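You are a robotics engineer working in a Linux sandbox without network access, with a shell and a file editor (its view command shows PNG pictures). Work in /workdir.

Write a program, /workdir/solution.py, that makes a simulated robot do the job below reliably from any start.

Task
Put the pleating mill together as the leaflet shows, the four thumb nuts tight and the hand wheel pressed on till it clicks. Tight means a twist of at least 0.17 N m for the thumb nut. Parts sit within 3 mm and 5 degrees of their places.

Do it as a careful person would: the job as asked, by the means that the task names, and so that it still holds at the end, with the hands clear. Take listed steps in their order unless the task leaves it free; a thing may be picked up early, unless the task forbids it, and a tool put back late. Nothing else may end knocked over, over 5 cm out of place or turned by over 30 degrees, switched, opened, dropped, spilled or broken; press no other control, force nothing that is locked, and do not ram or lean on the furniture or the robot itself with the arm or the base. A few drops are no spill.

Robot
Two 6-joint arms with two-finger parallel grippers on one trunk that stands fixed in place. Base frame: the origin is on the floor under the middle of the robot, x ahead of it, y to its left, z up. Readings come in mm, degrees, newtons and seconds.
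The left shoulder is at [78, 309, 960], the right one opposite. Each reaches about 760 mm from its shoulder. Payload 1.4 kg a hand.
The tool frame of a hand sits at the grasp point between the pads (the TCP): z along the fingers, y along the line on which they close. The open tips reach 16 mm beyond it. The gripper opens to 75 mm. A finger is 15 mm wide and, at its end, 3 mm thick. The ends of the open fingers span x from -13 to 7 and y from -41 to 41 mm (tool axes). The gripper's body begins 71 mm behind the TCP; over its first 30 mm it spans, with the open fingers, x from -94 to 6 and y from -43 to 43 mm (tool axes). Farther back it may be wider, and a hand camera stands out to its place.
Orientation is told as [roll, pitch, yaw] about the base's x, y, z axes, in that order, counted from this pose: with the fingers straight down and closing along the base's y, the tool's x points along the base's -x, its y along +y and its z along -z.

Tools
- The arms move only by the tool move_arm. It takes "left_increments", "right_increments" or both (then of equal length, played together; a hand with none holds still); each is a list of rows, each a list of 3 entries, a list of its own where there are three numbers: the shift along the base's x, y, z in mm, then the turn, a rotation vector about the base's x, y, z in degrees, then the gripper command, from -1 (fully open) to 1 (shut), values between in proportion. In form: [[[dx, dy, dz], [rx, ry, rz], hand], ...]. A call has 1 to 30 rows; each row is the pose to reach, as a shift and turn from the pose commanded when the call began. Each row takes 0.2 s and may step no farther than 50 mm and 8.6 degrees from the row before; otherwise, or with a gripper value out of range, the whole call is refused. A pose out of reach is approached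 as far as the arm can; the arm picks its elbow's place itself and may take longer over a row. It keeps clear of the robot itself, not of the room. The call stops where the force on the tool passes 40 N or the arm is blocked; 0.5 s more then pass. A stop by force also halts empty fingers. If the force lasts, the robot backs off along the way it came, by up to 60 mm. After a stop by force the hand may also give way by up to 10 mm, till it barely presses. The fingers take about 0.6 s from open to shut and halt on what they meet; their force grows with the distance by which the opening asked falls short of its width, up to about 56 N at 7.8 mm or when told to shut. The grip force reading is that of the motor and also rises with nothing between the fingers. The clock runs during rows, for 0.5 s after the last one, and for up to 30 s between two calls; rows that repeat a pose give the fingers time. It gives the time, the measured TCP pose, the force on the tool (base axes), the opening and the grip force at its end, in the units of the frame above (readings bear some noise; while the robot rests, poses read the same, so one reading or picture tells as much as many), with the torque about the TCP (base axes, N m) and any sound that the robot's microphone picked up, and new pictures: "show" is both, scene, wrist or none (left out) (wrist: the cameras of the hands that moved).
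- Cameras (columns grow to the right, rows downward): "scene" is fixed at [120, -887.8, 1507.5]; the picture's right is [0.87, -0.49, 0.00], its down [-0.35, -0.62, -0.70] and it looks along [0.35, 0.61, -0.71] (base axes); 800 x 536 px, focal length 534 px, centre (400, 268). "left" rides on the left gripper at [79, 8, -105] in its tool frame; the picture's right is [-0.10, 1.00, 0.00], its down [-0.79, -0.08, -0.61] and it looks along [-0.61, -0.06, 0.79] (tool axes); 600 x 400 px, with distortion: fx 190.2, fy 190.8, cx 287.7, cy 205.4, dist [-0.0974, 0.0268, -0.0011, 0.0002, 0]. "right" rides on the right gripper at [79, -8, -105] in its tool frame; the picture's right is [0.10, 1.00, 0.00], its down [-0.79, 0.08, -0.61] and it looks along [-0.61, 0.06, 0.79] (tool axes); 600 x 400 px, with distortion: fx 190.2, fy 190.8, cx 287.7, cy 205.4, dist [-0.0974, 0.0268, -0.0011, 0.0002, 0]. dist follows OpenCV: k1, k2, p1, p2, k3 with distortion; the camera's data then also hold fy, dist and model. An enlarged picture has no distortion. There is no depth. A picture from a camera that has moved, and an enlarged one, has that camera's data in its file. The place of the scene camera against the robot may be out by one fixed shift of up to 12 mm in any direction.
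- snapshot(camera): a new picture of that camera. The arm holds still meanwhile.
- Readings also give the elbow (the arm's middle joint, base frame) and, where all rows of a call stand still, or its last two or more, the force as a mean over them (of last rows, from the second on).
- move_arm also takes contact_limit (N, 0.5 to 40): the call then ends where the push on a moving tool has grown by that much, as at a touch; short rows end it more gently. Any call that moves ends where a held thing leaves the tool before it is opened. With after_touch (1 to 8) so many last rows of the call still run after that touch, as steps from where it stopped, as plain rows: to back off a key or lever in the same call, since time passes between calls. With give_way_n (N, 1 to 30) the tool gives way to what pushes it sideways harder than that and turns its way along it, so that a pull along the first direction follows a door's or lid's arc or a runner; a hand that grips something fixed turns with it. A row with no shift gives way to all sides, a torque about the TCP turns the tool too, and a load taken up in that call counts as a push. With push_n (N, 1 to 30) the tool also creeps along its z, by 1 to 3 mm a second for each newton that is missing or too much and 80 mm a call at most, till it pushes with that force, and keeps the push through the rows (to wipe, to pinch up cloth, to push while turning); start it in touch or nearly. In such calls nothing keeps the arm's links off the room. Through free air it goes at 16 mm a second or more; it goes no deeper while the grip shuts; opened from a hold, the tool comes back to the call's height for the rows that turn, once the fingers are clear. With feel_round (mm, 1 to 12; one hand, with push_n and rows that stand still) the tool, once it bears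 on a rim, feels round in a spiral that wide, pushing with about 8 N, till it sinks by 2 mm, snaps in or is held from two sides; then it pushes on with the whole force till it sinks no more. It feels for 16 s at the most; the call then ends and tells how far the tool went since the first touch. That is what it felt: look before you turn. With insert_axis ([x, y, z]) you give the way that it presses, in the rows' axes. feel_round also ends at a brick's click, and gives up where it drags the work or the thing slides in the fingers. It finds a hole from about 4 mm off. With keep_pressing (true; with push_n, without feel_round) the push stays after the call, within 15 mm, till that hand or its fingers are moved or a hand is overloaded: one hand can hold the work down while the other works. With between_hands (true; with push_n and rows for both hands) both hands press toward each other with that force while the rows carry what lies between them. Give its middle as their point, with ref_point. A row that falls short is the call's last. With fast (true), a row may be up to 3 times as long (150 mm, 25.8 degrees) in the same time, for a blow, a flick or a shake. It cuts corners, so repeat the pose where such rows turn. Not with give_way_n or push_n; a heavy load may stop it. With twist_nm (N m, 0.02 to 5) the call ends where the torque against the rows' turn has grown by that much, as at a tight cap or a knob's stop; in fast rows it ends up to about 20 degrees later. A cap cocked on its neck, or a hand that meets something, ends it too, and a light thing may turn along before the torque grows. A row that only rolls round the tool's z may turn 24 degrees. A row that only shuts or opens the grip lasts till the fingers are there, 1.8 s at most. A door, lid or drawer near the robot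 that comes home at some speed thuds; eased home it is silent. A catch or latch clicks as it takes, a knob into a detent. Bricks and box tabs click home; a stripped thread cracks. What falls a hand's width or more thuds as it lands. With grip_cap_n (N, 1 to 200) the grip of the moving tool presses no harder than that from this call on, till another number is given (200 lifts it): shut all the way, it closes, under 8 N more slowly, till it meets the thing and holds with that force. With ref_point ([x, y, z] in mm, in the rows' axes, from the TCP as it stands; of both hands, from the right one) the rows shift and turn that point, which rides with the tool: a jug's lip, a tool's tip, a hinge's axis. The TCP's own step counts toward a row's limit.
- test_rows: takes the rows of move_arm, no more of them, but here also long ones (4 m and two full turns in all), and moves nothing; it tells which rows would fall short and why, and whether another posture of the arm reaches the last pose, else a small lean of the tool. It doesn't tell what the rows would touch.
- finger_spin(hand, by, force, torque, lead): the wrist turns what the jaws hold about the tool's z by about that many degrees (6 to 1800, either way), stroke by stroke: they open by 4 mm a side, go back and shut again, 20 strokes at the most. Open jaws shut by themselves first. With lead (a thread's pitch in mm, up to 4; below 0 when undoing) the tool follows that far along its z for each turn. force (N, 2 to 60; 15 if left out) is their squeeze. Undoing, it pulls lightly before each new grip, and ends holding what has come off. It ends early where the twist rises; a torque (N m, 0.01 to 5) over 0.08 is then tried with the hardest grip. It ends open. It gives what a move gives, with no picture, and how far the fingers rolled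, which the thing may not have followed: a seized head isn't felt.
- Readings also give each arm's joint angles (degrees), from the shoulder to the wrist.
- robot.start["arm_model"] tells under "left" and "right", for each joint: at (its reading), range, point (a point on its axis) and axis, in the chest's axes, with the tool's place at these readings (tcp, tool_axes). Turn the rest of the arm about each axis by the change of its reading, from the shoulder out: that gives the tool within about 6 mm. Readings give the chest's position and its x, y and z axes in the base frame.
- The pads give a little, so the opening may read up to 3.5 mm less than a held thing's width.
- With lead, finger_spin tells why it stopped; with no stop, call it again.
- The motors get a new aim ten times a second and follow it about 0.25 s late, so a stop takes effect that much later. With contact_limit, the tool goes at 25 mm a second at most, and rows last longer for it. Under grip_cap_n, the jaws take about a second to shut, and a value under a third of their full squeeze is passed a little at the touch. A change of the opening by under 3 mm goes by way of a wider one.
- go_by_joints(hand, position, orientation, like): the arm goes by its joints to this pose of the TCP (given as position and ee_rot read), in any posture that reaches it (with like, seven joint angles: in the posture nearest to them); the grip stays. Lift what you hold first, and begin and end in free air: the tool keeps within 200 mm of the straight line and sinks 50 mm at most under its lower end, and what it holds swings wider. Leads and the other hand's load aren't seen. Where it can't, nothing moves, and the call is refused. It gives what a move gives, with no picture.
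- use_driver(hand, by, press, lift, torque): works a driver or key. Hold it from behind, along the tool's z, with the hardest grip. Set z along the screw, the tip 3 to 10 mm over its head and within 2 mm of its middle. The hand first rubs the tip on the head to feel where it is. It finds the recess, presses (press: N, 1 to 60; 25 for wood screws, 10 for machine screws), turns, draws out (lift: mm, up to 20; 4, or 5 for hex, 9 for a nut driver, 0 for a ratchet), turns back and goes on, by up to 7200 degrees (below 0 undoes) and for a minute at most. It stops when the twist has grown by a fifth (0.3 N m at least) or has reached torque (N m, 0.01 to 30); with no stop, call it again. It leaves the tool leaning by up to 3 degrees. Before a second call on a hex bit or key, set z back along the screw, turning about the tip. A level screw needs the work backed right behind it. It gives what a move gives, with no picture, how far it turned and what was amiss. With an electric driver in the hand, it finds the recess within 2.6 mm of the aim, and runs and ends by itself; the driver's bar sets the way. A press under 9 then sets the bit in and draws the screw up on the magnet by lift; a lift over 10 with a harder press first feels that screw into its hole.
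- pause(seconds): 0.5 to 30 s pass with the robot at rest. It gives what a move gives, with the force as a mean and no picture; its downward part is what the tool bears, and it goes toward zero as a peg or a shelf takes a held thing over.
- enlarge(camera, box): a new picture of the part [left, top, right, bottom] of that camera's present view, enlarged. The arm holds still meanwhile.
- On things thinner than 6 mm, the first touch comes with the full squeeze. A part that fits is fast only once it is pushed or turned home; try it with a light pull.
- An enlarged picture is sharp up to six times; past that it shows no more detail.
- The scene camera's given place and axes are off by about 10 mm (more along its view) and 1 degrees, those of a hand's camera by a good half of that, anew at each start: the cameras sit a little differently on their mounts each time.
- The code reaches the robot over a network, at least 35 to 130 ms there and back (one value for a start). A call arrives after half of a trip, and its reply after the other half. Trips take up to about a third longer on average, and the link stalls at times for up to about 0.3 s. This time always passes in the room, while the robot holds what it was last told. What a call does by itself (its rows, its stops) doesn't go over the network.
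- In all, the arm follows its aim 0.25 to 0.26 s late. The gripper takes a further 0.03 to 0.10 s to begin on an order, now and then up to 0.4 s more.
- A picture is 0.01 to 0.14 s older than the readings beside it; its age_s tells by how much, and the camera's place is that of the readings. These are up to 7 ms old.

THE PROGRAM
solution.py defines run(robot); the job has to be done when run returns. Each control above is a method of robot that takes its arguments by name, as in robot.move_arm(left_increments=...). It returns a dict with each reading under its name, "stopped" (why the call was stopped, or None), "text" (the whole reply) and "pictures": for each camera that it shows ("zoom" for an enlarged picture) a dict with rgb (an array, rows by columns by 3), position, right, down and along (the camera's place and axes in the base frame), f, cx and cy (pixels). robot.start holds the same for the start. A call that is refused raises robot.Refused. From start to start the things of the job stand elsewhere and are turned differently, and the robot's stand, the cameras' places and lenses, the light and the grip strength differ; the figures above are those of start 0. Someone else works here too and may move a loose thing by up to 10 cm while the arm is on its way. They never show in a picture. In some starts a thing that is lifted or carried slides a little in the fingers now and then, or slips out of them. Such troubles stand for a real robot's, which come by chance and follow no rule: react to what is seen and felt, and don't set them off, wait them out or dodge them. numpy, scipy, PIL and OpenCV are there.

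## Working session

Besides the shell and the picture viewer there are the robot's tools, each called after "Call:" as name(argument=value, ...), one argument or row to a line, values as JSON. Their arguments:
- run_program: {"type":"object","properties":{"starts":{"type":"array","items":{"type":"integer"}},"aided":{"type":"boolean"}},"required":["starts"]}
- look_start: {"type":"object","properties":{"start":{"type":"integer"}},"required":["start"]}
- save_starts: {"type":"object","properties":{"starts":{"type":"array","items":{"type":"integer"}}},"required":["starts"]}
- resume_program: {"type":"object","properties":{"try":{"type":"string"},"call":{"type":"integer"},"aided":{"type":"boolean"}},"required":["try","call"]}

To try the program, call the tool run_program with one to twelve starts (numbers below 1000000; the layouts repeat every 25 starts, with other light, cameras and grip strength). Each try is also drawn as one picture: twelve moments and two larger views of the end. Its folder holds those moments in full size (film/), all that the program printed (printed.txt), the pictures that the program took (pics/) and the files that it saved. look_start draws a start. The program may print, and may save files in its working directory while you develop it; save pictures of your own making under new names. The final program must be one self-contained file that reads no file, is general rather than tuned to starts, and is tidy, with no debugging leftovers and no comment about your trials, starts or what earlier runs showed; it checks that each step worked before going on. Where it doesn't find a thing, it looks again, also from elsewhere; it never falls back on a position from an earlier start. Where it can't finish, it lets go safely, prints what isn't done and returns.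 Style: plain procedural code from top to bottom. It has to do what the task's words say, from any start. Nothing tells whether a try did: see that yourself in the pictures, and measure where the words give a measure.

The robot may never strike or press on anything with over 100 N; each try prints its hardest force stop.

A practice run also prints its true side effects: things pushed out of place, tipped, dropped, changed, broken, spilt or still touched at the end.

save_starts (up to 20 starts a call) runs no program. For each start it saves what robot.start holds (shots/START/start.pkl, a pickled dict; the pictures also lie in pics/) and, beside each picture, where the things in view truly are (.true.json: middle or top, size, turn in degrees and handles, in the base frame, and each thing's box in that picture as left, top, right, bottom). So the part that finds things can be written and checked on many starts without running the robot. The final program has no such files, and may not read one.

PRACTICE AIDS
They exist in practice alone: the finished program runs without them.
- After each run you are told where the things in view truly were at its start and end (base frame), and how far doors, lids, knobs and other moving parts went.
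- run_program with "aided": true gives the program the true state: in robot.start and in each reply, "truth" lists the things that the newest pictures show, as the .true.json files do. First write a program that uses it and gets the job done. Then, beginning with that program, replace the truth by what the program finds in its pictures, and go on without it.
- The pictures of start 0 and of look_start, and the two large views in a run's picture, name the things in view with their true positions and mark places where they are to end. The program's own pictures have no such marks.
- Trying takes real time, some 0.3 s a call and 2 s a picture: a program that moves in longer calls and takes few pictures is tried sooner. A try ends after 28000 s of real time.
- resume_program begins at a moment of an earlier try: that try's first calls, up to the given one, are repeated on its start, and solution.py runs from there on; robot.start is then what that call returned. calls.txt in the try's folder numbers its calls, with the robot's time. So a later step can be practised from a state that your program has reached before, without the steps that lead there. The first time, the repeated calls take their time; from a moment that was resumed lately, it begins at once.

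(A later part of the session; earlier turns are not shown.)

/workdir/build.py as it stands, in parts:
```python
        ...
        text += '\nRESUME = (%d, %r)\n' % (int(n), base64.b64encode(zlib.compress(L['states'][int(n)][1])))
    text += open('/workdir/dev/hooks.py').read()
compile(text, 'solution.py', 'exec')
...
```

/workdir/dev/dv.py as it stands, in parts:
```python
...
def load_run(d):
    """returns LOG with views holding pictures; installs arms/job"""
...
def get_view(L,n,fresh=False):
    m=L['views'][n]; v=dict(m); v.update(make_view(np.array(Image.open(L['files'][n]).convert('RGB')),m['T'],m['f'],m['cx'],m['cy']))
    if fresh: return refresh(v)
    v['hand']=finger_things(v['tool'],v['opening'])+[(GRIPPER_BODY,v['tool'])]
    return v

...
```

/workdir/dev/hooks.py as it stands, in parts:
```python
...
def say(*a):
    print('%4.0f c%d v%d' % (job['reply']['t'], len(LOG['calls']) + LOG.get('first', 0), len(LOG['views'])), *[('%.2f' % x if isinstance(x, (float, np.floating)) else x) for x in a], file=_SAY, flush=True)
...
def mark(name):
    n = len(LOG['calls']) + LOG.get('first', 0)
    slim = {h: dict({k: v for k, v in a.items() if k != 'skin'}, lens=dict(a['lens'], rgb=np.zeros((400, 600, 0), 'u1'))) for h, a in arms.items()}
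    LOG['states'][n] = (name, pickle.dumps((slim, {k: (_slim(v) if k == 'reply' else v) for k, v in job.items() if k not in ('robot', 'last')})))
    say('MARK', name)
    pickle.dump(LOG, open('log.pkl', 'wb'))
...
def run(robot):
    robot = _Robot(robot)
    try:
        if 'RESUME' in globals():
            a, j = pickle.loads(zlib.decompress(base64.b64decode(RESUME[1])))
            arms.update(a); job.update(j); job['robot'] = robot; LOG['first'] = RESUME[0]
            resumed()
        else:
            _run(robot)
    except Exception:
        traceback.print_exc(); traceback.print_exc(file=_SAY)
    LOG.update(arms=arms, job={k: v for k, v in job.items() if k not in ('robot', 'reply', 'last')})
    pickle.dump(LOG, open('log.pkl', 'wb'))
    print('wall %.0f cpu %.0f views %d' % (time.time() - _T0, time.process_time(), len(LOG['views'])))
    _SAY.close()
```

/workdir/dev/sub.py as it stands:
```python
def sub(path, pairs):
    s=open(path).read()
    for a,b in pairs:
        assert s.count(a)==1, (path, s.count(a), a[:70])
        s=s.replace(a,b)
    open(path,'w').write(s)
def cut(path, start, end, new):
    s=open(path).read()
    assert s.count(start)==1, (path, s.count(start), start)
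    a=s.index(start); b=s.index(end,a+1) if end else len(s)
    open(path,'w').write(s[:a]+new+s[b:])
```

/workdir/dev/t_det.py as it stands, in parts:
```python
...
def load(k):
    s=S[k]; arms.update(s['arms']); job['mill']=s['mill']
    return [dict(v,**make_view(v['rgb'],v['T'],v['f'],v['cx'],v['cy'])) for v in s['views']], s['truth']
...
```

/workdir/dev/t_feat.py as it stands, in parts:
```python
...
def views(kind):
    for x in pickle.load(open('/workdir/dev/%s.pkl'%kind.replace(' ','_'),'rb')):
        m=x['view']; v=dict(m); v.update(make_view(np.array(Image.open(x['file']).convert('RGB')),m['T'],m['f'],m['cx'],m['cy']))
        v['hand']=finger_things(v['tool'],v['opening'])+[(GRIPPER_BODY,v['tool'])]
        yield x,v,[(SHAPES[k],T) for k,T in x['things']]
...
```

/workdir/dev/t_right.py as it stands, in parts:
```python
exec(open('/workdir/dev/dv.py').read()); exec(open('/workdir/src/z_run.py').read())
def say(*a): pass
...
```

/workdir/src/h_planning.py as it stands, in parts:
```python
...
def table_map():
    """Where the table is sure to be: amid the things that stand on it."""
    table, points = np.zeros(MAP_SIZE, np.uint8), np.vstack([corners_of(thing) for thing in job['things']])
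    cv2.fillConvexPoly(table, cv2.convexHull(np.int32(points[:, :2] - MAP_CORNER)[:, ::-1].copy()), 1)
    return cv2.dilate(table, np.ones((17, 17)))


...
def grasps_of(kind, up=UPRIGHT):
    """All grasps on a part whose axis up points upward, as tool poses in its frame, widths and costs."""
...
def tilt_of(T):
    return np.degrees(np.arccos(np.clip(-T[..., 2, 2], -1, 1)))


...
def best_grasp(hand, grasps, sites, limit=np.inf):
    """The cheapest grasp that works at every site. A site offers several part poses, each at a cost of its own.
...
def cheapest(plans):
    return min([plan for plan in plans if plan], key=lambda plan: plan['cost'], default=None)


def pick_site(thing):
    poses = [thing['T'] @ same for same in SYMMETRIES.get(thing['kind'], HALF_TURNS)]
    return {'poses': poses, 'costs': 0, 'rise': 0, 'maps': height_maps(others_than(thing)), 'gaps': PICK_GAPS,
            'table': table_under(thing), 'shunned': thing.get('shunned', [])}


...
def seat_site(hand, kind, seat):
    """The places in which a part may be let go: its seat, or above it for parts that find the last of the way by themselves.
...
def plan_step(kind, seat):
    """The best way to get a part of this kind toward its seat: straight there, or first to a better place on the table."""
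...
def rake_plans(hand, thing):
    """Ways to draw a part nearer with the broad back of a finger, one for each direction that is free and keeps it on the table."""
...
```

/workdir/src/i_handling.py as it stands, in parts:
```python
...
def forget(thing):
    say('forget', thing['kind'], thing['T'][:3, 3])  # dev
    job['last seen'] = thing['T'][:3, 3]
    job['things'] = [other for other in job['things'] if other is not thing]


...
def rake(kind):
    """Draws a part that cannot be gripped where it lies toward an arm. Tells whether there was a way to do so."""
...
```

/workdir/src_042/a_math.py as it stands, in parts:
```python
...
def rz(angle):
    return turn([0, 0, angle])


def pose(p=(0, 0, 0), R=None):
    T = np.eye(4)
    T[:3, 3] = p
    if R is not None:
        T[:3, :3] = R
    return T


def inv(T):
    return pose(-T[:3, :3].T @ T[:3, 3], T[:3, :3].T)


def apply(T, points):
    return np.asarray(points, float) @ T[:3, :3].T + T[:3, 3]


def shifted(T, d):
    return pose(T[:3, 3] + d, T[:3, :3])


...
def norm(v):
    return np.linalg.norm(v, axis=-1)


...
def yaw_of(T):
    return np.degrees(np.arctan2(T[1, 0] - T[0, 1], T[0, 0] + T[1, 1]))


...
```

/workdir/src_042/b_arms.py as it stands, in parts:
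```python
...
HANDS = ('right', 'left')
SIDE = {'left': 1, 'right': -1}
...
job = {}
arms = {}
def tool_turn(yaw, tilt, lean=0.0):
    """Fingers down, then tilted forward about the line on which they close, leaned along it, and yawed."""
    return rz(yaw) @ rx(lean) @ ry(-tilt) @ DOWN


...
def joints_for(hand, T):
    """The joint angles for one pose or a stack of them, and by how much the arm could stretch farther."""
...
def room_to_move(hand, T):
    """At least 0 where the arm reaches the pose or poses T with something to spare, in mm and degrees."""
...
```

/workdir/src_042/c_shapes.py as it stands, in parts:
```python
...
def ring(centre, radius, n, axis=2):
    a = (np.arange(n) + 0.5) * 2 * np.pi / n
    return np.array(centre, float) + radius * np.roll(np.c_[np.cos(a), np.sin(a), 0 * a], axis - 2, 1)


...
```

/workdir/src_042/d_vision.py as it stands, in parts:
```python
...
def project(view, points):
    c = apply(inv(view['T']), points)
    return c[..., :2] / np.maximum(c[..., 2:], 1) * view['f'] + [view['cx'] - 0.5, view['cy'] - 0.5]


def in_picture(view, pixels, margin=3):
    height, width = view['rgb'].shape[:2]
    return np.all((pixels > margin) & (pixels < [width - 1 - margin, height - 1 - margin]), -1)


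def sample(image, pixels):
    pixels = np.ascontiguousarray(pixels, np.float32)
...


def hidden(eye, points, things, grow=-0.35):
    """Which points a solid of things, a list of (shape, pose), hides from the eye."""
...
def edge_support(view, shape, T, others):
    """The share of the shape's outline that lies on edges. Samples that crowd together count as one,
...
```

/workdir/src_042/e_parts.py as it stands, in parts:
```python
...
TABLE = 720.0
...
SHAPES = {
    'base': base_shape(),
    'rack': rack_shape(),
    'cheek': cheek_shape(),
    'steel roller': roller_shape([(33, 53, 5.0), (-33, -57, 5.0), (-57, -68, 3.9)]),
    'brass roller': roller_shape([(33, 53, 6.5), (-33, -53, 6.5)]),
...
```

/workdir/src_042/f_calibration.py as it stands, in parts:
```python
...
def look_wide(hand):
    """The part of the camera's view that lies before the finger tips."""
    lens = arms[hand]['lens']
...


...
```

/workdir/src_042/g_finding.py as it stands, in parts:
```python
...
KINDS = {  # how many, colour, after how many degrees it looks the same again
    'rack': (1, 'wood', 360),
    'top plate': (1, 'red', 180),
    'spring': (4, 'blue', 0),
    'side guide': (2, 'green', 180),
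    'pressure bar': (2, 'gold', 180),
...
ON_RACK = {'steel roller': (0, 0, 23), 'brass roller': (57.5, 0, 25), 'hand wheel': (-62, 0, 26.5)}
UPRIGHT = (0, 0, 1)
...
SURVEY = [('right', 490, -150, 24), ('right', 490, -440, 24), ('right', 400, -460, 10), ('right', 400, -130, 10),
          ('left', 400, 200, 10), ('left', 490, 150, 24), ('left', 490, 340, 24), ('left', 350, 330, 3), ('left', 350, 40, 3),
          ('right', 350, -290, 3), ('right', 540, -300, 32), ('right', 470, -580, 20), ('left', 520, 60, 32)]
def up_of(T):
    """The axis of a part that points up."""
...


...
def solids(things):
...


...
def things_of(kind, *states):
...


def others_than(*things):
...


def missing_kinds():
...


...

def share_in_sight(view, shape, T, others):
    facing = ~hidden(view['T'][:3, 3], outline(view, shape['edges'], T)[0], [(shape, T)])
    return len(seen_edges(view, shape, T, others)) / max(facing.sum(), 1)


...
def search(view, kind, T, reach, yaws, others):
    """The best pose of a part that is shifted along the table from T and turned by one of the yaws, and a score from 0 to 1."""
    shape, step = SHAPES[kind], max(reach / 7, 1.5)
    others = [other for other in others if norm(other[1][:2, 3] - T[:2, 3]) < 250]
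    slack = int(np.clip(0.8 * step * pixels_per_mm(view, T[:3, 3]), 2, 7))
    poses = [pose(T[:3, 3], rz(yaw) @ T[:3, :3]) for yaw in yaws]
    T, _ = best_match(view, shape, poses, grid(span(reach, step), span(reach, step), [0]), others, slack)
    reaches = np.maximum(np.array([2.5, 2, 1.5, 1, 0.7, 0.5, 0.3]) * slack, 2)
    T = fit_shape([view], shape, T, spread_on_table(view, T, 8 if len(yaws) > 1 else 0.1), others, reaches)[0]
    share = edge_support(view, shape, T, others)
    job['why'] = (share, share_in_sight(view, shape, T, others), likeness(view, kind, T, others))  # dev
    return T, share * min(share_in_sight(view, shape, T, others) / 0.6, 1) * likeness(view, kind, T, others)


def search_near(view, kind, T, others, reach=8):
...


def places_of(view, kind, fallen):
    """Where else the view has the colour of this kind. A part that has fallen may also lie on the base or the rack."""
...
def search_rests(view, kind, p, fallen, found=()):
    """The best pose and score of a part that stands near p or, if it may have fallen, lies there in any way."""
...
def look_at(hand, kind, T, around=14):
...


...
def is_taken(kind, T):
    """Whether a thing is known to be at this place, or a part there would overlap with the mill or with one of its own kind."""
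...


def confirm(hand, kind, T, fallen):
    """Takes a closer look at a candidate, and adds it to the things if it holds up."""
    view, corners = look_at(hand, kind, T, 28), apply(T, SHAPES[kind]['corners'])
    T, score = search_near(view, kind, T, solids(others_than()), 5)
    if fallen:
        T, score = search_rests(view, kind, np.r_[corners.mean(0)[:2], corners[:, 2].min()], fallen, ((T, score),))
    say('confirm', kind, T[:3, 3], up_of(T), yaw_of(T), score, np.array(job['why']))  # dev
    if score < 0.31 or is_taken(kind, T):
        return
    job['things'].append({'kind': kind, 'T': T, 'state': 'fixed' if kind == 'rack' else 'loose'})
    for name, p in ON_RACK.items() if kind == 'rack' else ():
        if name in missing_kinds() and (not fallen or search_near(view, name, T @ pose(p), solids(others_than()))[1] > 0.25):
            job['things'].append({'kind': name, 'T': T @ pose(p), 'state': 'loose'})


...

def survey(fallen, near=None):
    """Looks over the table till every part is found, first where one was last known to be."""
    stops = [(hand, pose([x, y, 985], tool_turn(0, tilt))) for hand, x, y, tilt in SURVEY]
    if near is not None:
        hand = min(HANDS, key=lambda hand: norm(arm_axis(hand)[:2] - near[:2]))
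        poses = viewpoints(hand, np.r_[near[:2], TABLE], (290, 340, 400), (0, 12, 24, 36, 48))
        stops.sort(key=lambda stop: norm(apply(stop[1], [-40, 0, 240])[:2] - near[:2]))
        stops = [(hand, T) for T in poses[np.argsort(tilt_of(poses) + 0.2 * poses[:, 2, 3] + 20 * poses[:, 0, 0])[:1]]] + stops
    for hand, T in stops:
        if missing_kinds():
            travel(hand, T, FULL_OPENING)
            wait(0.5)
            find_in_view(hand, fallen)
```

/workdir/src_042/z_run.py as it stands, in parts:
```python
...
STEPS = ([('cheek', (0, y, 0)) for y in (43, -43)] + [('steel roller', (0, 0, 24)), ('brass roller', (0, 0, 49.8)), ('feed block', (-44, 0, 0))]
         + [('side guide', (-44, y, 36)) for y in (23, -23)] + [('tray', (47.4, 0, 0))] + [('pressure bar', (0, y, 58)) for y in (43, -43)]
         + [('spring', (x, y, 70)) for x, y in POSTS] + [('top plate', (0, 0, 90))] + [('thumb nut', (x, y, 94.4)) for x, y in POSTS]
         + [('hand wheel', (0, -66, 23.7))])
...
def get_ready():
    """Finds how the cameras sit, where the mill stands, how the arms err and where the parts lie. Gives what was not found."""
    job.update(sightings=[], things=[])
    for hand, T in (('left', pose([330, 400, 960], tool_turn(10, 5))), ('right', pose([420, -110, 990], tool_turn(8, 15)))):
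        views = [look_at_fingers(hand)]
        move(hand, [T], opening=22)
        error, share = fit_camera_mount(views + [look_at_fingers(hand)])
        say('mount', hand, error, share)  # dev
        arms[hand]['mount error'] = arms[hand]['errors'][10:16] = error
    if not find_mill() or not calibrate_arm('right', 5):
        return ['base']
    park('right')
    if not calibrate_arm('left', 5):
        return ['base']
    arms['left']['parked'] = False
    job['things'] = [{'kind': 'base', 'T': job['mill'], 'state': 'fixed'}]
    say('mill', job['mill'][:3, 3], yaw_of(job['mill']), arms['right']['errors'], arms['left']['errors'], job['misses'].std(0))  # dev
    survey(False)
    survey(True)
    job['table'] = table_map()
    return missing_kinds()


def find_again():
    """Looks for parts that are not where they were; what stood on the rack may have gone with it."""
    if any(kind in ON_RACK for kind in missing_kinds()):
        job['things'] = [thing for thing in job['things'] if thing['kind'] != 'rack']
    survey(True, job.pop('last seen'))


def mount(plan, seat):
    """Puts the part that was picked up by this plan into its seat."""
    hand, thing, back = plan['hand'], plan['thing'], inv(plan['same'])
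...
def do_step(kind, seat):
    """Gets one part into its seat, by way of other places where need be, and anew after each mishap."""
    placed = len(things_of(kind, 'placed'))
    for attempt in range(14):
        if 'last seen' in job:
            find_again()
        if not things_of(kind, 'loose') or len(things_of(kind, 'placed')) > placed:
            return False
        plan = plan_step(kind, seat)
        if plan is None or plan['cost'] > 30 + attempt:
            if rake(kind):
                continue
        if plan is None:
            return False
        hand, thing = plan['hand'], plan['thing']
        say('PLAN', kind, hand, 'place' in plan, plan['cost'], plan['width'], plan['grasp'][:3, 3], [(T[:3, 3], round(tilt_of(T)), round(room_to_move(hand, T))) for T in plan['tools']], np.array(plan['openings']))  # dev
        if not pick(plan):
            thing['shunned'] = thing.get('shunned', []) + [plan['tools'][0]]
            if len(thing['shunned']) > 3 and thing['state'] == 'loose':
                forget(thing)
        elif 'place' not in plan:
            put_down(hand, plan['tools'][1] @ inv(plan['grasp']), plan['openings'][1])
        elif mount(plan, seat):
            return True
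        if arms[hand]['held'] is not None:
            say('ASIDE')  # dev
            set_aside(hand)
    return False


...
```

```bash
cd /workdir && cat > /tmp/e.py <<'EOF'
exec(open('dev/sub.py').read())
sub('src/g_finding.py',[
("def share_in_sight(view, shape, T, others):",
'''def hole_factor(view, T, others):
    """A cheek may be as grey as the table, but the two dark holes in its top tell it apart: a factor for its score."""
    points = apply(T, [ring([x, 0, 58 * (T[2, 2] > 0)], radius, 12) for x in (-26, 26) for radius in (2, 7)])
    pixels = project(view, points)
    if abs(T[2, 2]) < 0.9 or not in_picture(view, pixels).all() or hidden(view['T'][:3, 3], points[:, ::3].reshape(-1, 3), view['hand'] + others).any():
        return 1.0
    tone = sample(view['tone'], pixels).mean(2)
    return 0.7 + 1.3 * np.clip(np.min(np.percentile(tone[1::2], 20, axis=1) - tone[::2].mean(1)) / 45, 0, 1)


def share_in_sight(view, shape, T, others):'''),
("    share = edge_support(view, shape, T, others)\n","    share = min(edge_support(view, shape, T, others) * (hole_factor(view, T, others) if kind == 'cheek' else 1), 1)\n"),
])
cut('src/g_finding.py','def confirm(hand, kind, T, fallen):','def survey(fallen, near=None):','''def add_thing(view, kind, T, fallen):
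    """Adds a part that was seen in this view to the things, and with the rack what stands on it."""
    job['things'].append({'kind': kind, 'T': T, 'state': 'fixed' if kind == 'rack' else 'loose'})
    for name, p in ON_RACK.items() if kind == 'rack' else ():
        if name in missing_kinds() and (not fallen or search_near(view, name, T @ pose(p), solids(others_than()))[1] > 0.25):
            job['things'].append({'kind': name, 'T': T @ pose(p), 'state': 'loose'})


def confirm(hand, kind, T, fallen):
    """Takes a closer look at a candidate, and adds it to the things if it holds up, or to the doubtful ones if it nearly does."""
    view, corners = look_at(hand, kind, T, 28), apply(T, SHAPES[kind]['corners'])
    T, score = search_near(view, kind, T, solids(others_than()), 5)
    if fallen:
        T, score = search_rests(view, kind, np.r_[corners.mean(0)[:2], corners[:, 2].min()], fallen, ((T, score),))
    say('confirm', kind, T[:3, 3], up_of(T), yaw_of(T), score, np.array(job['why']))  # dev
    if score > 0.31 and not is_taken(kind, T):
        add_thing(view, kind, T, fallen)
    elif score > 0.22:
        job['doubtful'].append((score, view, kind, T, fallen))


def take_doubtful():
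    """Lets the best of the doubtful sightings stand for parts that are still missing; each is checked from close by before it is gripped."""
    for _, view, kind, T, fallen in sorted(job['doubtful'], key=lambda sighting: -sighting[0]):
        if kind in missing_kinds() and not is_taken(kind, T):
            say('doubtful', kind, T[:3, 3], _)  # dev
            add_thing(view, kind, T, fallen)
    job['doubtful'] = []


def find_in_view(hand, fallen):
    view = look_wide(hand)
    for kind in KINDS:
        if kind in missing_kinds() and (fallen or kind not in ON_RACK):
            found = [search_rests(view, kind, p, fallen) for p in places_of(view, kind, fallen)]
            for T, score in sorted(found, key=lambda one: -one[1]):
                if score > 0.18 and kind in missing_kinds() and not is_taken(kind, T):
                    say('candidate', kind, T[:3, 3], score)  # dev
                    confirm(hand, kind, T, fallen)


''')
sub('src/g_finding.py',[("    stops = [(hand, pose([x, y, 985], tool_turn(0, tilt))) for hand, x, y, tilt in SURVEY]\n","    stops, job['doubtful'] = [(hand, pose([x, y, 985], tool_turn(0, tilt))) for hand, x, y, tilt in SURVEY], []\n"),
("            add_thing(view, kind, T, fallen)\n    job['doubtful'] = []\n","            add_thing(view, kind, T, fallen)\n")])
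sub('src/z_run.py',[
("    survey(False)\n    survey(True)\n","    for fallen in (False, True):\n        survey(fallen)\n        take_doubtful()\n"),
("    survey(True, job.pop('last seen'))\n\n\ndef mount","    survey(True, job.pop('last seen'))\n    take_doubtful()\n\n\ndef mount"),
("""        if plan is None or plan['cost'] > 30 + attempt:
            if rake(kind):
                continue
        if plan is None:
            return False
""","""        if (plan is None or plan['cost'] > 30 + attempt) and rake(kind):
            continue
        if plan is None:
            forget(things_of(kind, 'loose')[0])
            continue
"""),
])
sub('dev/hooks.py',[("if k not in ('robot', 'last')})))","if k not in ('robot', 'last', 'doubtful')})))"),("if k not in ('robot', 'reply', 'last')})","if k not in ('robot', 'reply', 'last', 'doubtful')})")])
EOF
python /tmp/e.py && cat > dev/t_hole.py <<'EOF'
exec(open('/workdir/dev/t_feat.py').read().split("if __name__")[0])
import re
t,f=[],[]
for x,v,others in views('cheek'):
    (t if x['near']<16 and up_of(x['T'])==UPRIGHT else f).append(x['score']*hole_factor(v,x['T'],others))
print('true',np.sort(t)[:12],'false',np.sort(f)[::-1][:10])
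r=[]
for d in sorted(glob.glob('/workdir/runs/038*')+glob.glob('/workdir/runs/042*')):
    L=load_run(d)
    for l in open(d+'/say.txt'):
        m=re.match(r'\s*\d+ c\d+ v(\d+) recheck cheek',l)
        if m:
            v=get_view(L,int(m[1])-1); T=[x for x in v['fits'] if x[0]=='cheek'][-1][1]
            r.append(hole_factor(v,T,[(SHAPES[t['kind']],t['T']) for t in v['things'] if norm(t['T'][:3,3]-T[:3,3])>20 and t['state']!='held']))
print(np.sort(r))
EOF
python dev/t_hole.py
```

```text
true [0.26 0.28 0.36 0.36 0.36 0.36 0.36 0.38 0.4  0.4  0.4  0.4 ] false [0.3  0.25 0.25 0.24 0.2  0.17 0.17 0.17 0.16 0.16]
[1.27 1.39 1.43 1.72 1.77 1.81 1.88 1.93 1.94 1.97 2.   2.   2.   2.   2.   2.   2.   2.   2.   2.   2.   2.   2.   2.   2.   2.   2.   2.   2.   2.   2.   2.   2.   2.   2.   2.   2.   2.   2.
 2.   2.   2.   2.   2.   2.   2.   2.   2.   2.   2.   2.   2.   2.   2.   2.   2.   2.   2.   2.   2.   2.   2.   2.   2.   2.   2.   2.   2.   2.   2.   2.   2.   2.   2.   2.   2.   2.   2.
 2.   2.  ]
```

```bash
cd /workdir && cat > /tmp/e.py <<'EOF'
exec(open('dev/sub.py').read())
sub('src/z_run.py',[
("    survey(True, job.pop('last seen'))\n    take_doubtful()","    survey(True, job.pop('last seen', None))\n    take_doubtful()"),
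("        if 'last seen' in job:\n","        if 'last seen' in job or not things_of(kind, 'loose'):\n"),
])
EOF
python /tmp/e.py; cat dev/t_plan.py; cat dev/t_far.py | head -40
```

```text
exec(open('dev/dv.py').read())
import json,os
def say(*a): pass
NAME={'die spring':'spring','slotted cheek':'cheek','catch tray':'tray'}
MILL={0:(555.5,-180),1:(505.5,-180),2:(505.5,-180),3:(505.5,-80),4:(505.5,20),5:(505.5,-130),6:(505.5,-80),7:(505.5,-80),8:(505.5,-80),9:(505.5,-80),10:(505.5,-80),11:(555.5,-130)}
NUTS={0:[(671,-104),(726,-379),(362,-248),(399,-163)],1:[(439,-327),(386,-261),(446,-97),(364,-317)]}
def truth_of(layout):
    T={}
    for c in ['scene','left','right']:
        for t in json.load(open(f'shots/{layout}/pics/000_{c}.true.json'))['things']: T[(t['name'],tuple(t['centre']))]=t
    return list(T.values())
STEPS=[('cheek',(0,43,0)),('cheek',(0,-43,0)),('steel roller',(0,0,23.7)),('brass roller',(0,0,49.1)),('feed block',(-44,0,0)),('side guide',(-44,23,36)),('side guide',(-44,-23,36)),('tray',(47.4,0,0)),('pressure bar',(0,43,58)),('pressure bar',(0,-43,58))]+[('spring',(x,y,70)) for x,y in POSTS]+[('top plate',(0,0,90))]+[('thumb nut',(x,y,94.4)) for x,y in POSTS]+[('hand wheel',(0,-66,23.7))]
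def setup(k,mill=None):
    for h in HANDS: arms[h]={'errors':np.zeros(19),'shift':np.zeros(3),'held':None}
    job['mill']=pose([*(mill or MILL[k]),BASE_TOP]); job['things']=[{'kind':'base','T':job['mill'],'state':'fixed'}]
    for t in truth_of(k):
        kind=NAME.get(t['name'],t['name'])
        if kind=='steel roller':
            T=pose([*t['centre'][:2],TABLE],rz(t['yaw']-5))
            job['things']+=[{'kind':'rack','T':T,'state':'fixed'}]+[{'kind':n,'T':T@pose(p),'state':'loose'} for n,p in ON_RACK.items()]
        elif kind not in ON_RACK:
            job['things'].append({'kind':kind,'T':pose([*t['centre'][:2],TABLE],rz(t['yaw']+90)),'state':'loose'})
    for p in NUTS.get(k,[]): job['things'].append({'kind':'thumb nut','T':pose([*p,TABLE]),'state':'loose'})
    job['table']=table_map()
def show(kind,p,t):
    s=''
    for T,o in zip(p['tools'],p['openings']):
        s+=' | %s tilt%2.0f lean%3.0f yaw%4.0f room%3.0f open%2.0f'%(T[:3,3].round().astype(int),tilt_of(T),np.degrees(np.arcsin(T[2,1])),np.degrees(np.arctan2(-T[0,1],T[1,1])),room_to_move(p['hand'],T),o)
    print('%-12s %s %s c%4.1f w%2.0f g%s'%(kind,'DIR' if 'place' in p else 'rel',p['hand'][0],p['cost'],p['width'],p['grasp'][:3,3].round().astype(int)),s,'%.0fs'%t,flush=True)
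if len(sys.argv)>1:
  for k in map(int,sys.argv[1:]):
    setup(k); print('layout',k,MILL[k])
    for kind,p in STEPS:
        if not things_of(kind,'loose'): continue
        for _ in range(3):
            t=time.time(); plan=plan_step(kind,pose(p))
            if plan is None:
                print(kind,'NO PLAN',[(x['T'][:2,3],yaw_of(x['T'])) for x in things_of(kind,'loose')]); things_of(kind,'loose')[0].update(T=job['mill']@pose(p),state='placed'); break
            if os.environ.get('ALL') or kind=='tray' or plan['cost']>22 or plan.get('askew'): show(kind,plan,time.time()-t)
            if kind=='tray' and 'place' in plan: print('   pitch',turn_of(plan['place']))
            th=plan['thing']
            if 'place' in plan: th.update(T=job['mill']@pose(p),state='placed'); break
            th.update(T=plan['tools'][1]@inv(plan['grasp']),relays=th.get('relays',0)+1)
exec(open('/workdir/dev/dv.py').read())
def say(*a): pass
L=load_run('runs/038_start16')
def sh(p): return 'none' if p is None else '%s c%.1f %s'%('DIR' if 'place' in p else 'askew' if p.get('askew') else 'rel',p['cost'],[(round(tilt_of(T)),round(room_to_move(p['hand'],T))) for T in p['tools']])
for kind in sys.argv[1:]:
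  nut=things_of('thumb nut','loose')[0] if things_of('thumb nut','loose') else nut
  nut['kind']=kind
  job['table'][:]=1
  for d in (660,690,705,720,730,740):
    nut['T']=pose([60+d,-330,TABLE]); t=time.time()
    p=plan_step(kind,pose([-26,-43,94.4 if kind=='thumb nut' else 130])); t1=time.time()
    r=cheapest(rake_plans('right',nut))
    print(kind,d,sh(p),p and p['grasp'][:3,3],'| rake',sh(r),r and (r['shift'],r['dip'],norm(apply(r['tools'][0],[0,0,16])[:2]-[60,-300])-d),'%.0f %.0f'%(t1-t,time.time()-t1),flush=True)
```

```bash
cd /workdir && cat > dev/t_stress.py <<'EOF'
exec(open('/workdir/dev/dv.py').read())
exec(open('/workdir/src/z_run.py').read())
import os,copy
def say(*a): pass
cache='/workdir/dev/states.pkl'
if not os.path.exists(cache):
    S=[]
    for d in sorted(glob.glob('/workdir/runs/03[4-8]*')+glob.glob('/workdir/runs/04[2-9]*')):
        L=pickle.load(open(d+'/log.pkl','rb'))
        if not L['states']: continue
        a,j=pickle.loads(L['states'][min(L['states'])][1])
        if len(a['right']['errors'])==19: S.append((d.split('/')[-1],int(d.split('start')[1])%25,{h:{k:a[h][k] for k in('errors','shift')} for h in HANDS},{k:j[k] for k in ('mill','things')}))
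    pickle.dump(S,open(cache,'wb'))
S=pickle.load(open(cache,'rb'))
def reach(hand,cal):
    arms[hand]=dict(cal,held=None)
    d=np.arange(560,760); P=np.array([pose([60+x,300*SIDE[hand],738],tool_turn(0,40)) for x in d])
    return d[room_to_move(hand,P)>=0].max()
if sys.argv[1]=='rank':
    for h in HANDS: print(h,sorted((int(reach(h,s[2][h])),s[0]) for s in S)[:8],np.median([reach(h,s[2][h]) for s in S]))
    print(sorted({s[1] for s in S}),len(S)); sys.exit()
worst={h:sorted(S,key=lambda s:reach(h,s[2][h])) for h in HANDS}
rng=np.random.default_rng(int(sys.argv[1]))
for k in map(int,sys.argv[2:]):
    s=[s for s in S if s[1]==k and len(s[3]['things'])==22][-1]; picks=rng.integers(0,4,2)
    for h,i in zip(HANDS,picks): arms[h]=dict(worst[h][i][2][h],held=None)
    job.update(copy.deepcopy(s[3])); job['table']=table_map(); t0=time.time(); notes=[]
    for th in job['things']:
        if th['state']=='loose' and th['kind'] not in ON_RACK: th['T'][2,3]=TABLE-rng.uniform(0,3); th['T'][:2,3]+=rng.normal(0,2,2)
    for kind,p in STEPS:
        for attempt in range(8):
            plan=plan_step(kind,pose(p))
            if plan is None or plan['cost']>30+attempt:
                r=cheapest(q for th in things_of(kind,'loose') for h in HANDS for q in rake_plans(h,th))
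                if r:
                    notes.append('%s rake(%s) %d'%(kind,plan and round(plan['cost']),norm(r['shift']))); r['thing']['T']=shifted(r['thing']['T'],0.5*r['shift']); continue
            if plan is None:
                notes.append('%s NO PLAN %s'%(kind,[(x['T'][:2,3].round(),round(yaw_of(x['T']))) for x in things_of(kind,'loose')])); things_of(kind,'loose')[0].update(T=job['mill']@pose(p),state='placed',seat=pose(p)); break
            rooms=[round(room_to_move(plan['hand'],T)) for T in plan['tools']]
            if plan['cost']>24 or min(rooms)<8: notes.append('%s %s c%.0f rooms%s tilts%s'%(kind,'DIR' if 'place' in plan else 'askew' if plan['askew'] else 'rel',plan['cost'],rooms,[round(tilt_of(T)) for T in plan['tools']]))
            th=plan['thing']
            if 'place' in plan: th.update(T=job['mill']@pose(p),state='placed',seat=pose(p)); break
            th.update(T=plan['tools'][1]@inv(plan['grasp']),relays=th.get('relays',0)+1)
        else: notes.append(kind+' LOOPS')
    print('layout',k,picks,'%.0fs'%(time.time()-t0),'; '.join(notes),flush=True)
EOF
python dev/t_stress.py rank
```

```text
right [(638, '042_start318'), (639, '038_start18'), (640, '034_start200'), (640, '035_start225'), (641, '034_start175'), (641, '036_start250'), (641, '042_start300'), (642, '034_start150')] 652.0
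left [(634, '038_start15'), (639, '038_start17'), (648, '034_start186'), (648, '034_start211'), (648, '035_start236'), (649, '034_start161'), (649, '035_start60'), (649, '036_start260')] 652.0
[0, 1, 2, 3, 4, 5, 6, 7, 8, 9, 10, 11, 12, 13, 14, 15, 16, 17, 18, 19] 44
```

```bash
cd /workdir && export OMP_NUM_THREADS=1 OPENBLAS_NUM_THREADS=1 && (python dev/t_stress.py 1 0 1 2 3 4 5 6 7 8 9 > /tmp/s1.txt 2>&1 & python dev/t_stress.py 2 10 11 12 13 14 15 16 17 18 19 > /tmp/s2.txt 2>&1; wait); cat /tmp/s1.txt /tmp/s2.txt | cut -c1-520
```

```text
layout 0 [1 2] 62s thumb nut DIR c26 rooms[2, 44] tilts[48, 48]; thumb nut NO PLAN [(array([ 674., -106.]), 0)]
layout 1 [2 3] 50s 
layout 2 [1 1] 93s pressure bar rake(None) 45; pressure bar rake(None) 45; pressure bar askew c30 rooms[4, 96] tilts[52, 52]
layout 3 [3 1] 40s 
layout 4 [2 0] 47s 
layout 5 [0 1] 52s 
layout 6 [3 3] 42s 
layout 7 [1 1] 31s pressure bar askew c27 rooms[7, 70] tilts[52, 52]
layout 8 [2 0] 31s 
layout 9 [1 1] 37s 
layout 10 [3 1] 44s 
layout 11 [1 3] 48s 
layout 12 [1 3] 49s 
layout 13 [1 2] 46s steel roller DIR c14 rooms[4, 95] tilts[4, 18]
layout 14 [0 1] 52s thumb nut DIR c17 rooms[6, 33] tilts[36, 36]
layout 15 [1 0] 52s 
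layout 16 [2 0] 83s thumb nut rake(None) 25; thumb nut rake(None) 65
layout 17 [3 1] 37s 
layout 18 [2 3] 36s 
layout 19 [3 3] 35s 
```

```bash
cd /workdir && grep 'PLAN thumb\|PUSH thumb' runs/042_start300/say.txt | cut -c1-260; cat > /tmp/t.py <<'EOF'
exec(open('/workdir/dev/dv.py').read())
exec(open('/workdir/src/z_run.py').read())
def say(*a): pass
L=load_run('runs/042_start300')
ks=[k for k in sorted(L['states']) if L['states'][k][0]=='thumb nut']
def sh(p): return 'none' if p is None else '%s c%.1f %s'%('DIR' if 'place' in p else 'askew' if p.get('askew') else 'rel',p['cost'],[(round(tilt_of(T)),round(room_to_move(p['hand'],T)),round(np.degrees(np.arctan2(T[1,2],T[0,2])))) for T in p['tools']])
for k,label in ((ks[-1],'late'),(ks[0],'first nut'),(min(L['states']),'early')):
    a,j=pickle.loads(L['states'][k][1]); arms.update(a); job.update(j)
    nut=min(things_of('thumb nut','loose'),key=lambda t:norm(t['T'][:2,3]-[671,-104])); T0=nut['T']
    job['things']=[t for t in job['things'] if t['kind']!='thumb nut' or t is nut or t['state']=='placed']
    for d in ((0,0,0),(3,0,-2),(6,0,-3),(0,-4,-3),(6,-4,0)):
        nut['T']=shifted(T0,d)
        r=cheapest(rake_plans('right',nut))
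        print(label,nut['T'][:3,3],sh(plan_step('thumb nut',pose([-26,-43,94.4]))),'| rake',sh(r),r and r['shift'])
EOF
python /tmp/t.py
```

```text
 950 c646 v251 PLAN thumb nut right True 19.60 23.20 [-6.4   0.   20.44] [(array([ 359.96, -256.71,  740.46]), 36, 67), (array([ 579.95, -144.16,  845.84]), 36, 42)] [43.2 31.2]
1142 c776 v274 PLAN thumb nut right True 16.38 23.20 [-6.4   0.   20.44] [(array([ 393.65, -162.7 ,  742.18]), 36, 72), (array([ 579.24, -230.15,  845.84]), 36, 45)] [43.2 31.2]
1151 c780 v276 PLAN thumb nut right True 16.37 23.20 [-6.4   0.   20.44] [(array([ 394.63, -166.94,  739.7 ]), 36, 63), (array([ 579.24, -230.15,  845.84]), 36, 45)] [43.2 31.2]
1338 c908 v301 PLAN thumb nut right True 25.14 23.20 [-8.89  0.   18.21] [(array([ 720.65, -377.35,  738.23]), 48, 3), (array([ 531.13, -147.1 ,  843.61]), 48, 47)] [43.2 31.2]
1545 c1025 v322 PLAN thumb nut right False 24.42 23.20 [ 9.61  0.   17.35] [(array([ 664.06, -101.52,  737.33]), 52, 16), (array([407.91, -89.21, 737.35]), 52, 42)] [33.2 35.2]
1576 c1041 v326 PLAN thumb nut right True 7.29 23.20 [ 0.33  0.   20.65] [(array([414.57, -94.5 , 740.65]), 12, 75), (array([ 530.38, -224.51,  846.05]), 12, 31)] [43.2 31.2]
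late [ 673.08 -104.81  719.98] rel c24.4 [(52, 16, -20), (52, 42, -45)] | rake none None
late [ 676.08 -104.81  717.98] rel c24.9 [(52, 13, -20), (52, 42, -45)] | rake none None
late [ 679.08 -104.81  716.98] rel c24.6 [(52, 11, -20), (52, 68, 0)] | rake none None
late [ 673.08 -108.81  716.98] none | rake none None
late [ 679.08 -108.81  719.98] rel c25.6 [(48, 2, -20), (48, 46, -45)] | rake none None
first nut [ 673.08 -104.81  719.98] rel c24.4 [(52, 16, -20), (52, 42, -45)] | rake none None
first nut [ 676.08 -104.81  717.98] rel c24.9 [(52, 13, -20), (52, 42, -45)] | rake none None
first nut [ 679.08 -104.81  716.98] rel c24.6 [(52, 11, -20), (52, 68, 0)] | rake none None
first nut [ 673.08 -108.81  716.98] none | rake none None
first nut [ 679.08 -108.81  719.98] rel c25.6 [(48, 2, -20), (48, 46, -45)] | rake none None
early [ 673.08 -104.81  719.98] rel c18.0 [(44, 12, 40), (44, 50, -45)] | rake none None
early [ 676.08 -104.81  717.98] rel c17.1 [(44, 16, 30), (44, 50, -45)] | rake none None
early [ 679.08 -104.81  716.98] rel c17.6 [(44, 14, 30), (44, 50, -45)] | rake none None
early [ 673.08 -108.81  716.98] DIR c17.9 [(40, 6, 30), (40, 56, 80)] | rake none None
early [ 679.08 -108.81  719.98] rel c17.4 [(44, 15, 30), (44, 50, -45)] | rake none None
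```

```bash
cd /workdir && cat > /tmp/t.py <<'EOF'
import sys; sys.argv=['x','rank']
src=open('/workdir/dev/t_stress.py').read().split("if sys.argv[1]=='rank'")[0]; exec(src)
worst={h:sorted(S,key=lambda s:reach(h,s[2][h])) for h in HANDS}
for h in HANDS: arms[h]=dict(worst[h][0][2][h],held=None)
def sh(p): return 'none' if p is None else '%s%.0f(%d,%d)'%(p['hand'][0],p['cost'],round(tilt_of(p['tools'][0])),round(room_to_move(p['hand'],p['tools'][0])))
for k in range(20):
    s=[s for s in S if s[1]==k and len(s[3]['things'])==22][-1]; job.update(copy.deepcopy(s[3])); job['table']=table_map()
    rack=things_of('rack')[0]; out=[]
    for kind,p in [STEPS[2],STEPS[3],STEPS[-1]]:
        th=things_of(kind)[0]
        pl=cheapest(best_grasp(h,grasps_of(kind),[pick_site(th),seat_site(h,kind,pose(p))]) for h in HANDS)
        out.append(sh(pl)); th.update(T=job['mill']@pose(p),state='placed')
    print(k,rack['T'][:2,3].round(),round(yaw_of(rack['T'])),job['mill'][:2,3].round(),*out,flush=True)
EOF
python /tmp/t.py; grep 'PLAN steel' runs/038_start13/say.txt | cut -c1-250
```

```text
0 [ 498. -347.] -22 [ 557. -181.] r9(12,72) r7(8,23) r-1(20,80)
1 [ 609. -333.] 8 [ 507. -181.] r11(17,15) r9(31,21) r0(20,15)
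2 [ 553. -378.] 3 [ 508. -181.] r9(13,22) r7(23,22) r0(21,15)
3 [ 530. -266.] -14 [507. -81.] r9(16,55) r6(21,30) r-1(20,85)
4 [ 555. -211.] 0 [507.  20.] r9(13,44) r9(30,18) r-1(20,65)
5 [ 547. -377.] -19 [ 507. -131.] r10(12,27) r6(23,26) r-1(20,66)
6 [ 603. -272.] 20 [507. -81.] r12(14,14) r9(31,31) r4(20,3)
7 [ 553. -279.] -18 [506. -80.] r9(16,33) r6(23,34) r-1(20,87)
8 [ 589. -313.] -10 [507. -80.] r11(14,17) r9(27,16) r-1(20,56)
9 [ 526. -312.] 16 [507. -81.] r11(13,14) r6(21,33) r4(17,13)
10 [ 442. -242.] 2 [508. -80.] r10(12,60) r6(20,53) r-1(20,55)
11 [ 542. -348.] 3 [ 556. -131.] r10(12,30) r8(23,34) r-1(20,22)
12 [ 523. -301.] -4 [506. -81.] r9(12,55) r6(21,24) r-1(20,50)
13 [ 551. -374.] 15 [ 507. -130.] r14(4,4) r6(23,34) r8(14,2)
14 [ 547. -161.] -1 [506.  20.] r9(13,42) r8(30,25) r-1(20,79)
15 [ 497. -196.] 1 [507.  20.] r9(12,68) r8(17,44) r-1(20,70)
16 [ 555. -219.] 13 [507.  19.] r9(13,39) r9(22,38) r-1(20,32)
17 [ 589. -278.] 16 [506. -30.] r12(17,19) r9(30,21) r1(20,11)
18 [ 529. -243.] -3 [507.  20.] r10(12,48) r8(21,20) r-1(20,64)
19 [ 475. -374.] -10 [ 507. -131.] r10(12,48) r6(20,36) r-1(20,41)
 307 c182 v76 PLAN steel roller right True 14.13 25.40 [ 0.   -8.23 10.84] [(array([ 554.16, -381.82,  756.27]), 10, 4), (array([ 503.15, -138.67,  772.81]), 20, 95)] [45.4 33.4]
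```

```bash
cd /workdir && cat > /tmp/t.py <<'EOF'
import sys; sys.argv=['x','rank']
src=open('/workdir/dev/t_stress.py').read().split("if sys.argv[1]=='rank'")[0]; exec(src)
worst={h:sorted(S,key=lambda s:reach(h,s[2][h])) for h in HANDS}
for h in HANDS: arms[h]=dict(worst[h][0][2][h],held=None)
def sh(p): return 'none' if p is None else '%s%s%.0f(%d,%d,q6 %d)'%('' if 'place' in p else 'ASKEW ' if p['askew'] else 'REL ',p['hand'][0],p['cost'],round(tilt_of(p['tools'][0])),round(room_to_move(p['hand'],p['tools'][0])),joints_for(p['hand'],p['tools'][0])[0][5])
s=[s for s in S if s[1]==13 and len(s[3]['things'])==22][-1]
for x,y,yaw in [(551,-374,15),(551,-380,22),(610,-380,22),(610,-380,10),(610,-330,22),(610,-380,-22),(610,-300,-22),(480,-380,22),(430,-380,22)]:
    job.update(copy.deepcopy(s[3])); job['table']=table_map()
    job['things']=[t for t in job['things'] if t['kind'] in ON_RACK or t['state']=='fixed' or t['T'][1,3]>-100]
    rack=things_of('rack')[0]; out=[]; rack['T']=pose([x,y,TABLE],rz(yaw))
    for n,p in ON_RACK.items(): things_of(n)[0]['T']=rack['T']@pose(p)
    for kind,p in [STEPS[2],STEPS[3],STEPS[-1]]:
        th=things_of(kind)[0]
        out.append(sh(plan_step(kind,pose(p)))); th.update(T=job['mill']@pose(p),state='placed')
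    print(x,y,yaw,*out,flush=True)
EOF
python /tmp/t.py
```

```text
551 -374 15 REL r12(16,25,q6 64) r6(23,33,q6 69) REL r0(0,37,q6 -24)
551 -380 22 REL r12(16,25,q6 56) r6(23,38,q6 61) REL r0(0,35,q6 -32)
610 -380 22 REL r14(32,29,q6 60) r9(31,24,q6 63) REL r1(14,27,q6 -32)
610 -380 10 r13(14,11,q6 -108) r9(31,19,q6 74) REL r0(12,27,q6 -19)
610 -330 22 REL r14(21,17,q6 -105) r9(27,18,q6 67) REL r0(12,29,q6 -27)
610 -380 -22 r12(17,17,q6 -75) r10(31,17,q6 -78) r-1(20,32,q6 -76)
610 -300 -22 r11(17,22,q6 -66) r9(27,19,q6 -69) r-1(20,42,q6 -66)
480 -380 22 REL r12(4,46,q6 50) r6(20,61,q6 61) REL r0(0,77,q6 -34)
430 -380 22 r16(8,95,q6 54) r6(20,96,q6 61) REL r0(0,92,q6 -35)
```

```bash
cd /workdir && grep -E 'PLAN (steel roller|brass roller|hand wheel) \w+ False' runs/*/say.txt | cut -c1-250; echo; grep -A22 'MARK hand wheel' runs/038_start13/say.txt | grep -v ' down \| mill ' | cut -c1-200 | head -24; cat dev/x_right.py | head -40; cat dev/x_drop.py | head -40
```

```text
runs/030_start52/say.txt:2012 c1140 v353 PLAN hand wheel right False 6.11 18.00 [0.  0.  5.5] [(array([ 493.99, -385.34,  751.66]), 0, 46), (array([385.39, -48.  , 745.49]), 0, 78)] [38. 30.]
runs/030_start59/say.txt:1882 c1103 v345 PLAN hand wheel right False 5.65 18.00 [0.  0.  5.5] [(array([ 465.79, -329.45,  751.81]), 0, 76), (array([ 417.39, -448.  ,  745.49]), 0, 45)] [38. 30.]
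runs/035_start236/say.txt:1937 c1162 v342 PLAN hand wheel right False 6.11 18.00 [0.  0.  5.5] [(array([ 479.63, -351.65,  750.57]), 0, 65), (array([ 505.39, -488.  ,  745.49]), 0, 44)] [38. 30.]
runs/035_start51/say.txt:1957 c1257 v440 PLAN hand wheel right False 5.91 18.00 [1.12 0.   5.46] [(array([ 551.17, -344.15,  749.68]), 8, 28), (array([418.47, -40.29, 745.45]), 4, 49)] [38. 30.]
runs/035_start56/say.txt:2094 c1328 v435 PLAN hand wheel right False 6.67 18.00 [0.  0.  5.5] [(array([ 547.21, -291.87,  749.65]), 6, 26), (array([ 409.39, -448.  ,  745.49]), 0, 47)] [38. 30.]
runs/036_start254/say.txt: 294 c193 v78 PLAN brass roller left False 21.68 25.40 [ 0.   10.49  9.13] [(array([563.06,  18.24, 752.67]), 29, 5), (array([ 392.4 , -122.49,  741.61]), 28, 52)] [47.4 37.4]
runs/036_start254/say.txt: 358 c224 v94 PLAN brass roller right False 17.03 25.40 [ 0.   -3.4   7.94] [(array([ 610.14, -213.31,  746.32]), 36, 18), (array([ 392.4 , -115.4 ,  740.42]), 36, 97)] [75.  37.4]
runs/036_start254/say.txt: 379 c232 v98 PLAN brass roller right False 18.64 25.40 [ 0.   -3.4   7.94] [(array([ 605.07, -219.87,  746.23]), 36, 22), (array([ 392.4 , -115.4 ,  740.42]), 36, 97)] [75.  37.4]
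runs/038_start13/say.txt:1815 c1055 v333 PLAN hand wheel right False 5.65 18.00 [0.  0.  5.5] [(array([ 493.95, -389.07,  750.96]), 0, 49), (array([385.39,   0.  , 745.49]), 0, 56)] [38. 30.]
runs/038_start17/say.txt:1648 c1009 v313 PLAN hand wheel right False 6.52 18.00 [1.12 0.   5.46] [(array([ 532.02, -294.66,  749.58]), 2, 24), (array([ 410.5 , -176.  ,  745.45]), 4, 78)] [38. 30.]
runs/038_start19/say.txt:1738 c1035 v340 PLAN hand wheel right False 5.65 18.00 [0.  0.  5.5] [(array([ 419.24, -362.04,  750.05]), 0, 91), (array([385.39,   0.  , 745.49]), 0, 56)] [38. 30.]
runs/042_start316/say.txt:1647 c1038 v316 PLAN hand wheel right False 6.97 18.00 [0.  0.  5.5] [(array([ 499.18, -229.82,  750.04]), 0, 43), (array([ 385.39, -120.  ,  745.49]), 0, 92)] [38. 30.]

1815 c1055 v333 MARK hand wheel
1815 c1055 v333 PLAN hand wheel right False 5.65 18.00 [0.  0.  5.5] [(array([ 493.95, -389.07,  750.96]), 0, 49), (array([385.39,   0.  , 745.49]), 0, 56)] [38. 30.]
1826 c1058 v334 recheck hand wheel [ 0.19 -0.05 -2.19  0.03  0.01  3.05] 0.62 [0.62 1.   1.  ]
1829 c1060 v335 recheck hand wheel [-0.28 -0.04  0.88 -0.06 -0.   -0.01] 0.62 [0.62 0.88 1.  ]
1831 c1061 v335 at grasp [ 1.06 -0.64  0.92 -0.27  0.11 -0.23] [-3.8, 0.7, 1.3]
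1832 c1062 v335 shut 17.40 52.60
1834 c1063 v335 lifted [-0.15 -0.22 26.32]
1834 c1064 v336 held 4 [-2.31  0.08  3.88  0.39 -0.   -0.04] 0.48
1840 c1066 v337 held 0 [-0.15  0.03  0.2   0.03  0.    0.02] 0.47
1844 c1068 v337 put [ 0.67 -1.14 -4.66  0.37  0.06 -0.05]
1846 c1069 v337 opened [0.82 1.6  3.3 ]
1848 c1070 v337 PLAN hand wheel right True 4.77 40.60 [  0.   -11.11   6.51] [(array([384.72, -12.22, 746.5 ]), 44, 96), (array([ 504.94, -207.56,  761.07]), 45, 51)] [60.6 48.6]
1856 c1072 v338 recheck hand wheel [ 3.48  2.59  0.99  0.05  0.   -0.93] 0.63 [0.63 1.   1.  ]
1859 c1074 v339 recheck hand wheel [-0.27 -0.39  0.05  0.05 -0.   -0.47] 0.52 [0.52 1.   1.  ]
1866 c1077 v339 at grasp [ 1.49  0.3   0.86  0.04 -0.02  0.35] [-1.0, -0.3, 1.6]
1867 c1078 v339 shut 40.50 54.60
1869 c1079 v339 lifted [-0.65 -0.39 28.1 ]
1869 c1080 v340 held 4 [-1.32 -0.02  2.15  0.23 -0.    0.24] 0.57
# harness: tips parts over on the table and practises standing them up again
def assemble():
    rng = np.random.default_rng(int(job['reply']['t'] * 1e3) % 99991)
    for kind in RIGHT_KINDS:
        seat = pose([p for k, p in STEPS if k == kind][-1])
        mark('tip ' + kind)
        for thing in job['things']:
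            if thing.pop('hid', 0): thing['state'] = 'loose'
        picked = False
        for attempt in range(3):
            if 'last seen' in job: find_again()
            plan = plan_step(kind, seat) if things_of(kind, 'loose') else None
            if plan is None or plan['cost'] > 25: break
            picked = pick(plan)
            if picked: break
            if arms[plan['hand']]['held'] is not None: set_aside(plan['hand'])
        if not picked: continue
        hand, thing = plan['hand'], plan['thing']
        for other in things_of(kind, 'loose'): other.update(state='fixed', hid=1)
        places = sorted(free_places(thing, {hand}), key=lambda p: -p[0])
        x, y = places[0]
        best = None
        for k in range(400):
            axis = rz(rng.uniform(0, 360))[:, 0] if not KINDS[kind][2] or kind == 'tray' else np.array([rng.choice([-1, 1.0]), 0, 0])
            T = pose([x, y, TABLE + 45], rz(rng.uniform(0, 360)) @ turn(axis * rng.uniform(55, 75))) @ inv(thing['grip'])
            if room_to_move(hand, T) > 10 and tilt_of(T) < 58 and headroom(T, load_points(hand), height_maps(others_than()), (2,))[0, 0] > 0:
                best = T; break
        if best is None:
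            set_aside(hand); continue
        travel(hand, best)
        was = arms[hand]['opening']
        set_opening(hand, min(thing['width'] + 25, 75)); wait(0.5); set_opening(hand, was)
        say('DROP', kind, held_solid(hand)[1][:3, 3])
        set_aside(hand)
        result = 'FAILED'
        for attempt in range(6):
            if 'last seen' in job: find_again()
            if not things_of(kind, 'loose'): result = 'LOST'; break
            thing = things_of(kind, 'loose')[0]
            if up_of(thing['T']) == UPRIGHT and attempt == 0: result = 'FELL UPRIGHT'; break
# harness: lets a carried part go in mid-air, to practise finding it again
_travel, _follow = travel, follow
DROP = {'rng': None, 'armed': False, 'done': set()}
def travel(hand, goal, opening=None):
    if DROP['rng'] is None:
        DROP['rng'] = np.random.default_rng(int(abs(job['reply']['left_joint angles'][0] * 1e3) + job['reply']['t'] * 1e3) % 99991)
        DROP['steps'] = set(DROP['rng'].choice(20, DROP_COUNT, replace=False))
        say('DROPS AT', sorted(int(k) for k in DROP['steps']))
    held = arms[hand]['held']
    other = HANDS[hand == 'right']
    if not arms[other].get('parked', True):
        park(other)
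    DROP['armed'] = held is not None and job.get('done') in DROP['steps'] - DROP['done'] and is_holding(hand)
    return _travel(hand, goal, opening)
def follow(hand, path, opening=None, **k):
    if not DROP['armed']:
        return _follow(hand, path, opening, **k)
    DROP['armed'] = False; DROP['done'].add(job['done'])
    n = max(1, int(len(path) * DROP['rng'].uniform(0.05, 0.8)))
    was = arms[hand]['opening']
    _follow(hand, path[:n], was, **k)
    say('DROP', arms[hand]['held']['kind'], held_solid(hand)[1][:3, 3])
    set_opening(hand, min(arms[hand]['held']['width'] + 9, 75)); wait(0.5); set_opening(hand, was)
    return 'the held thing left the tool'
DROP_COUNT = 5
```

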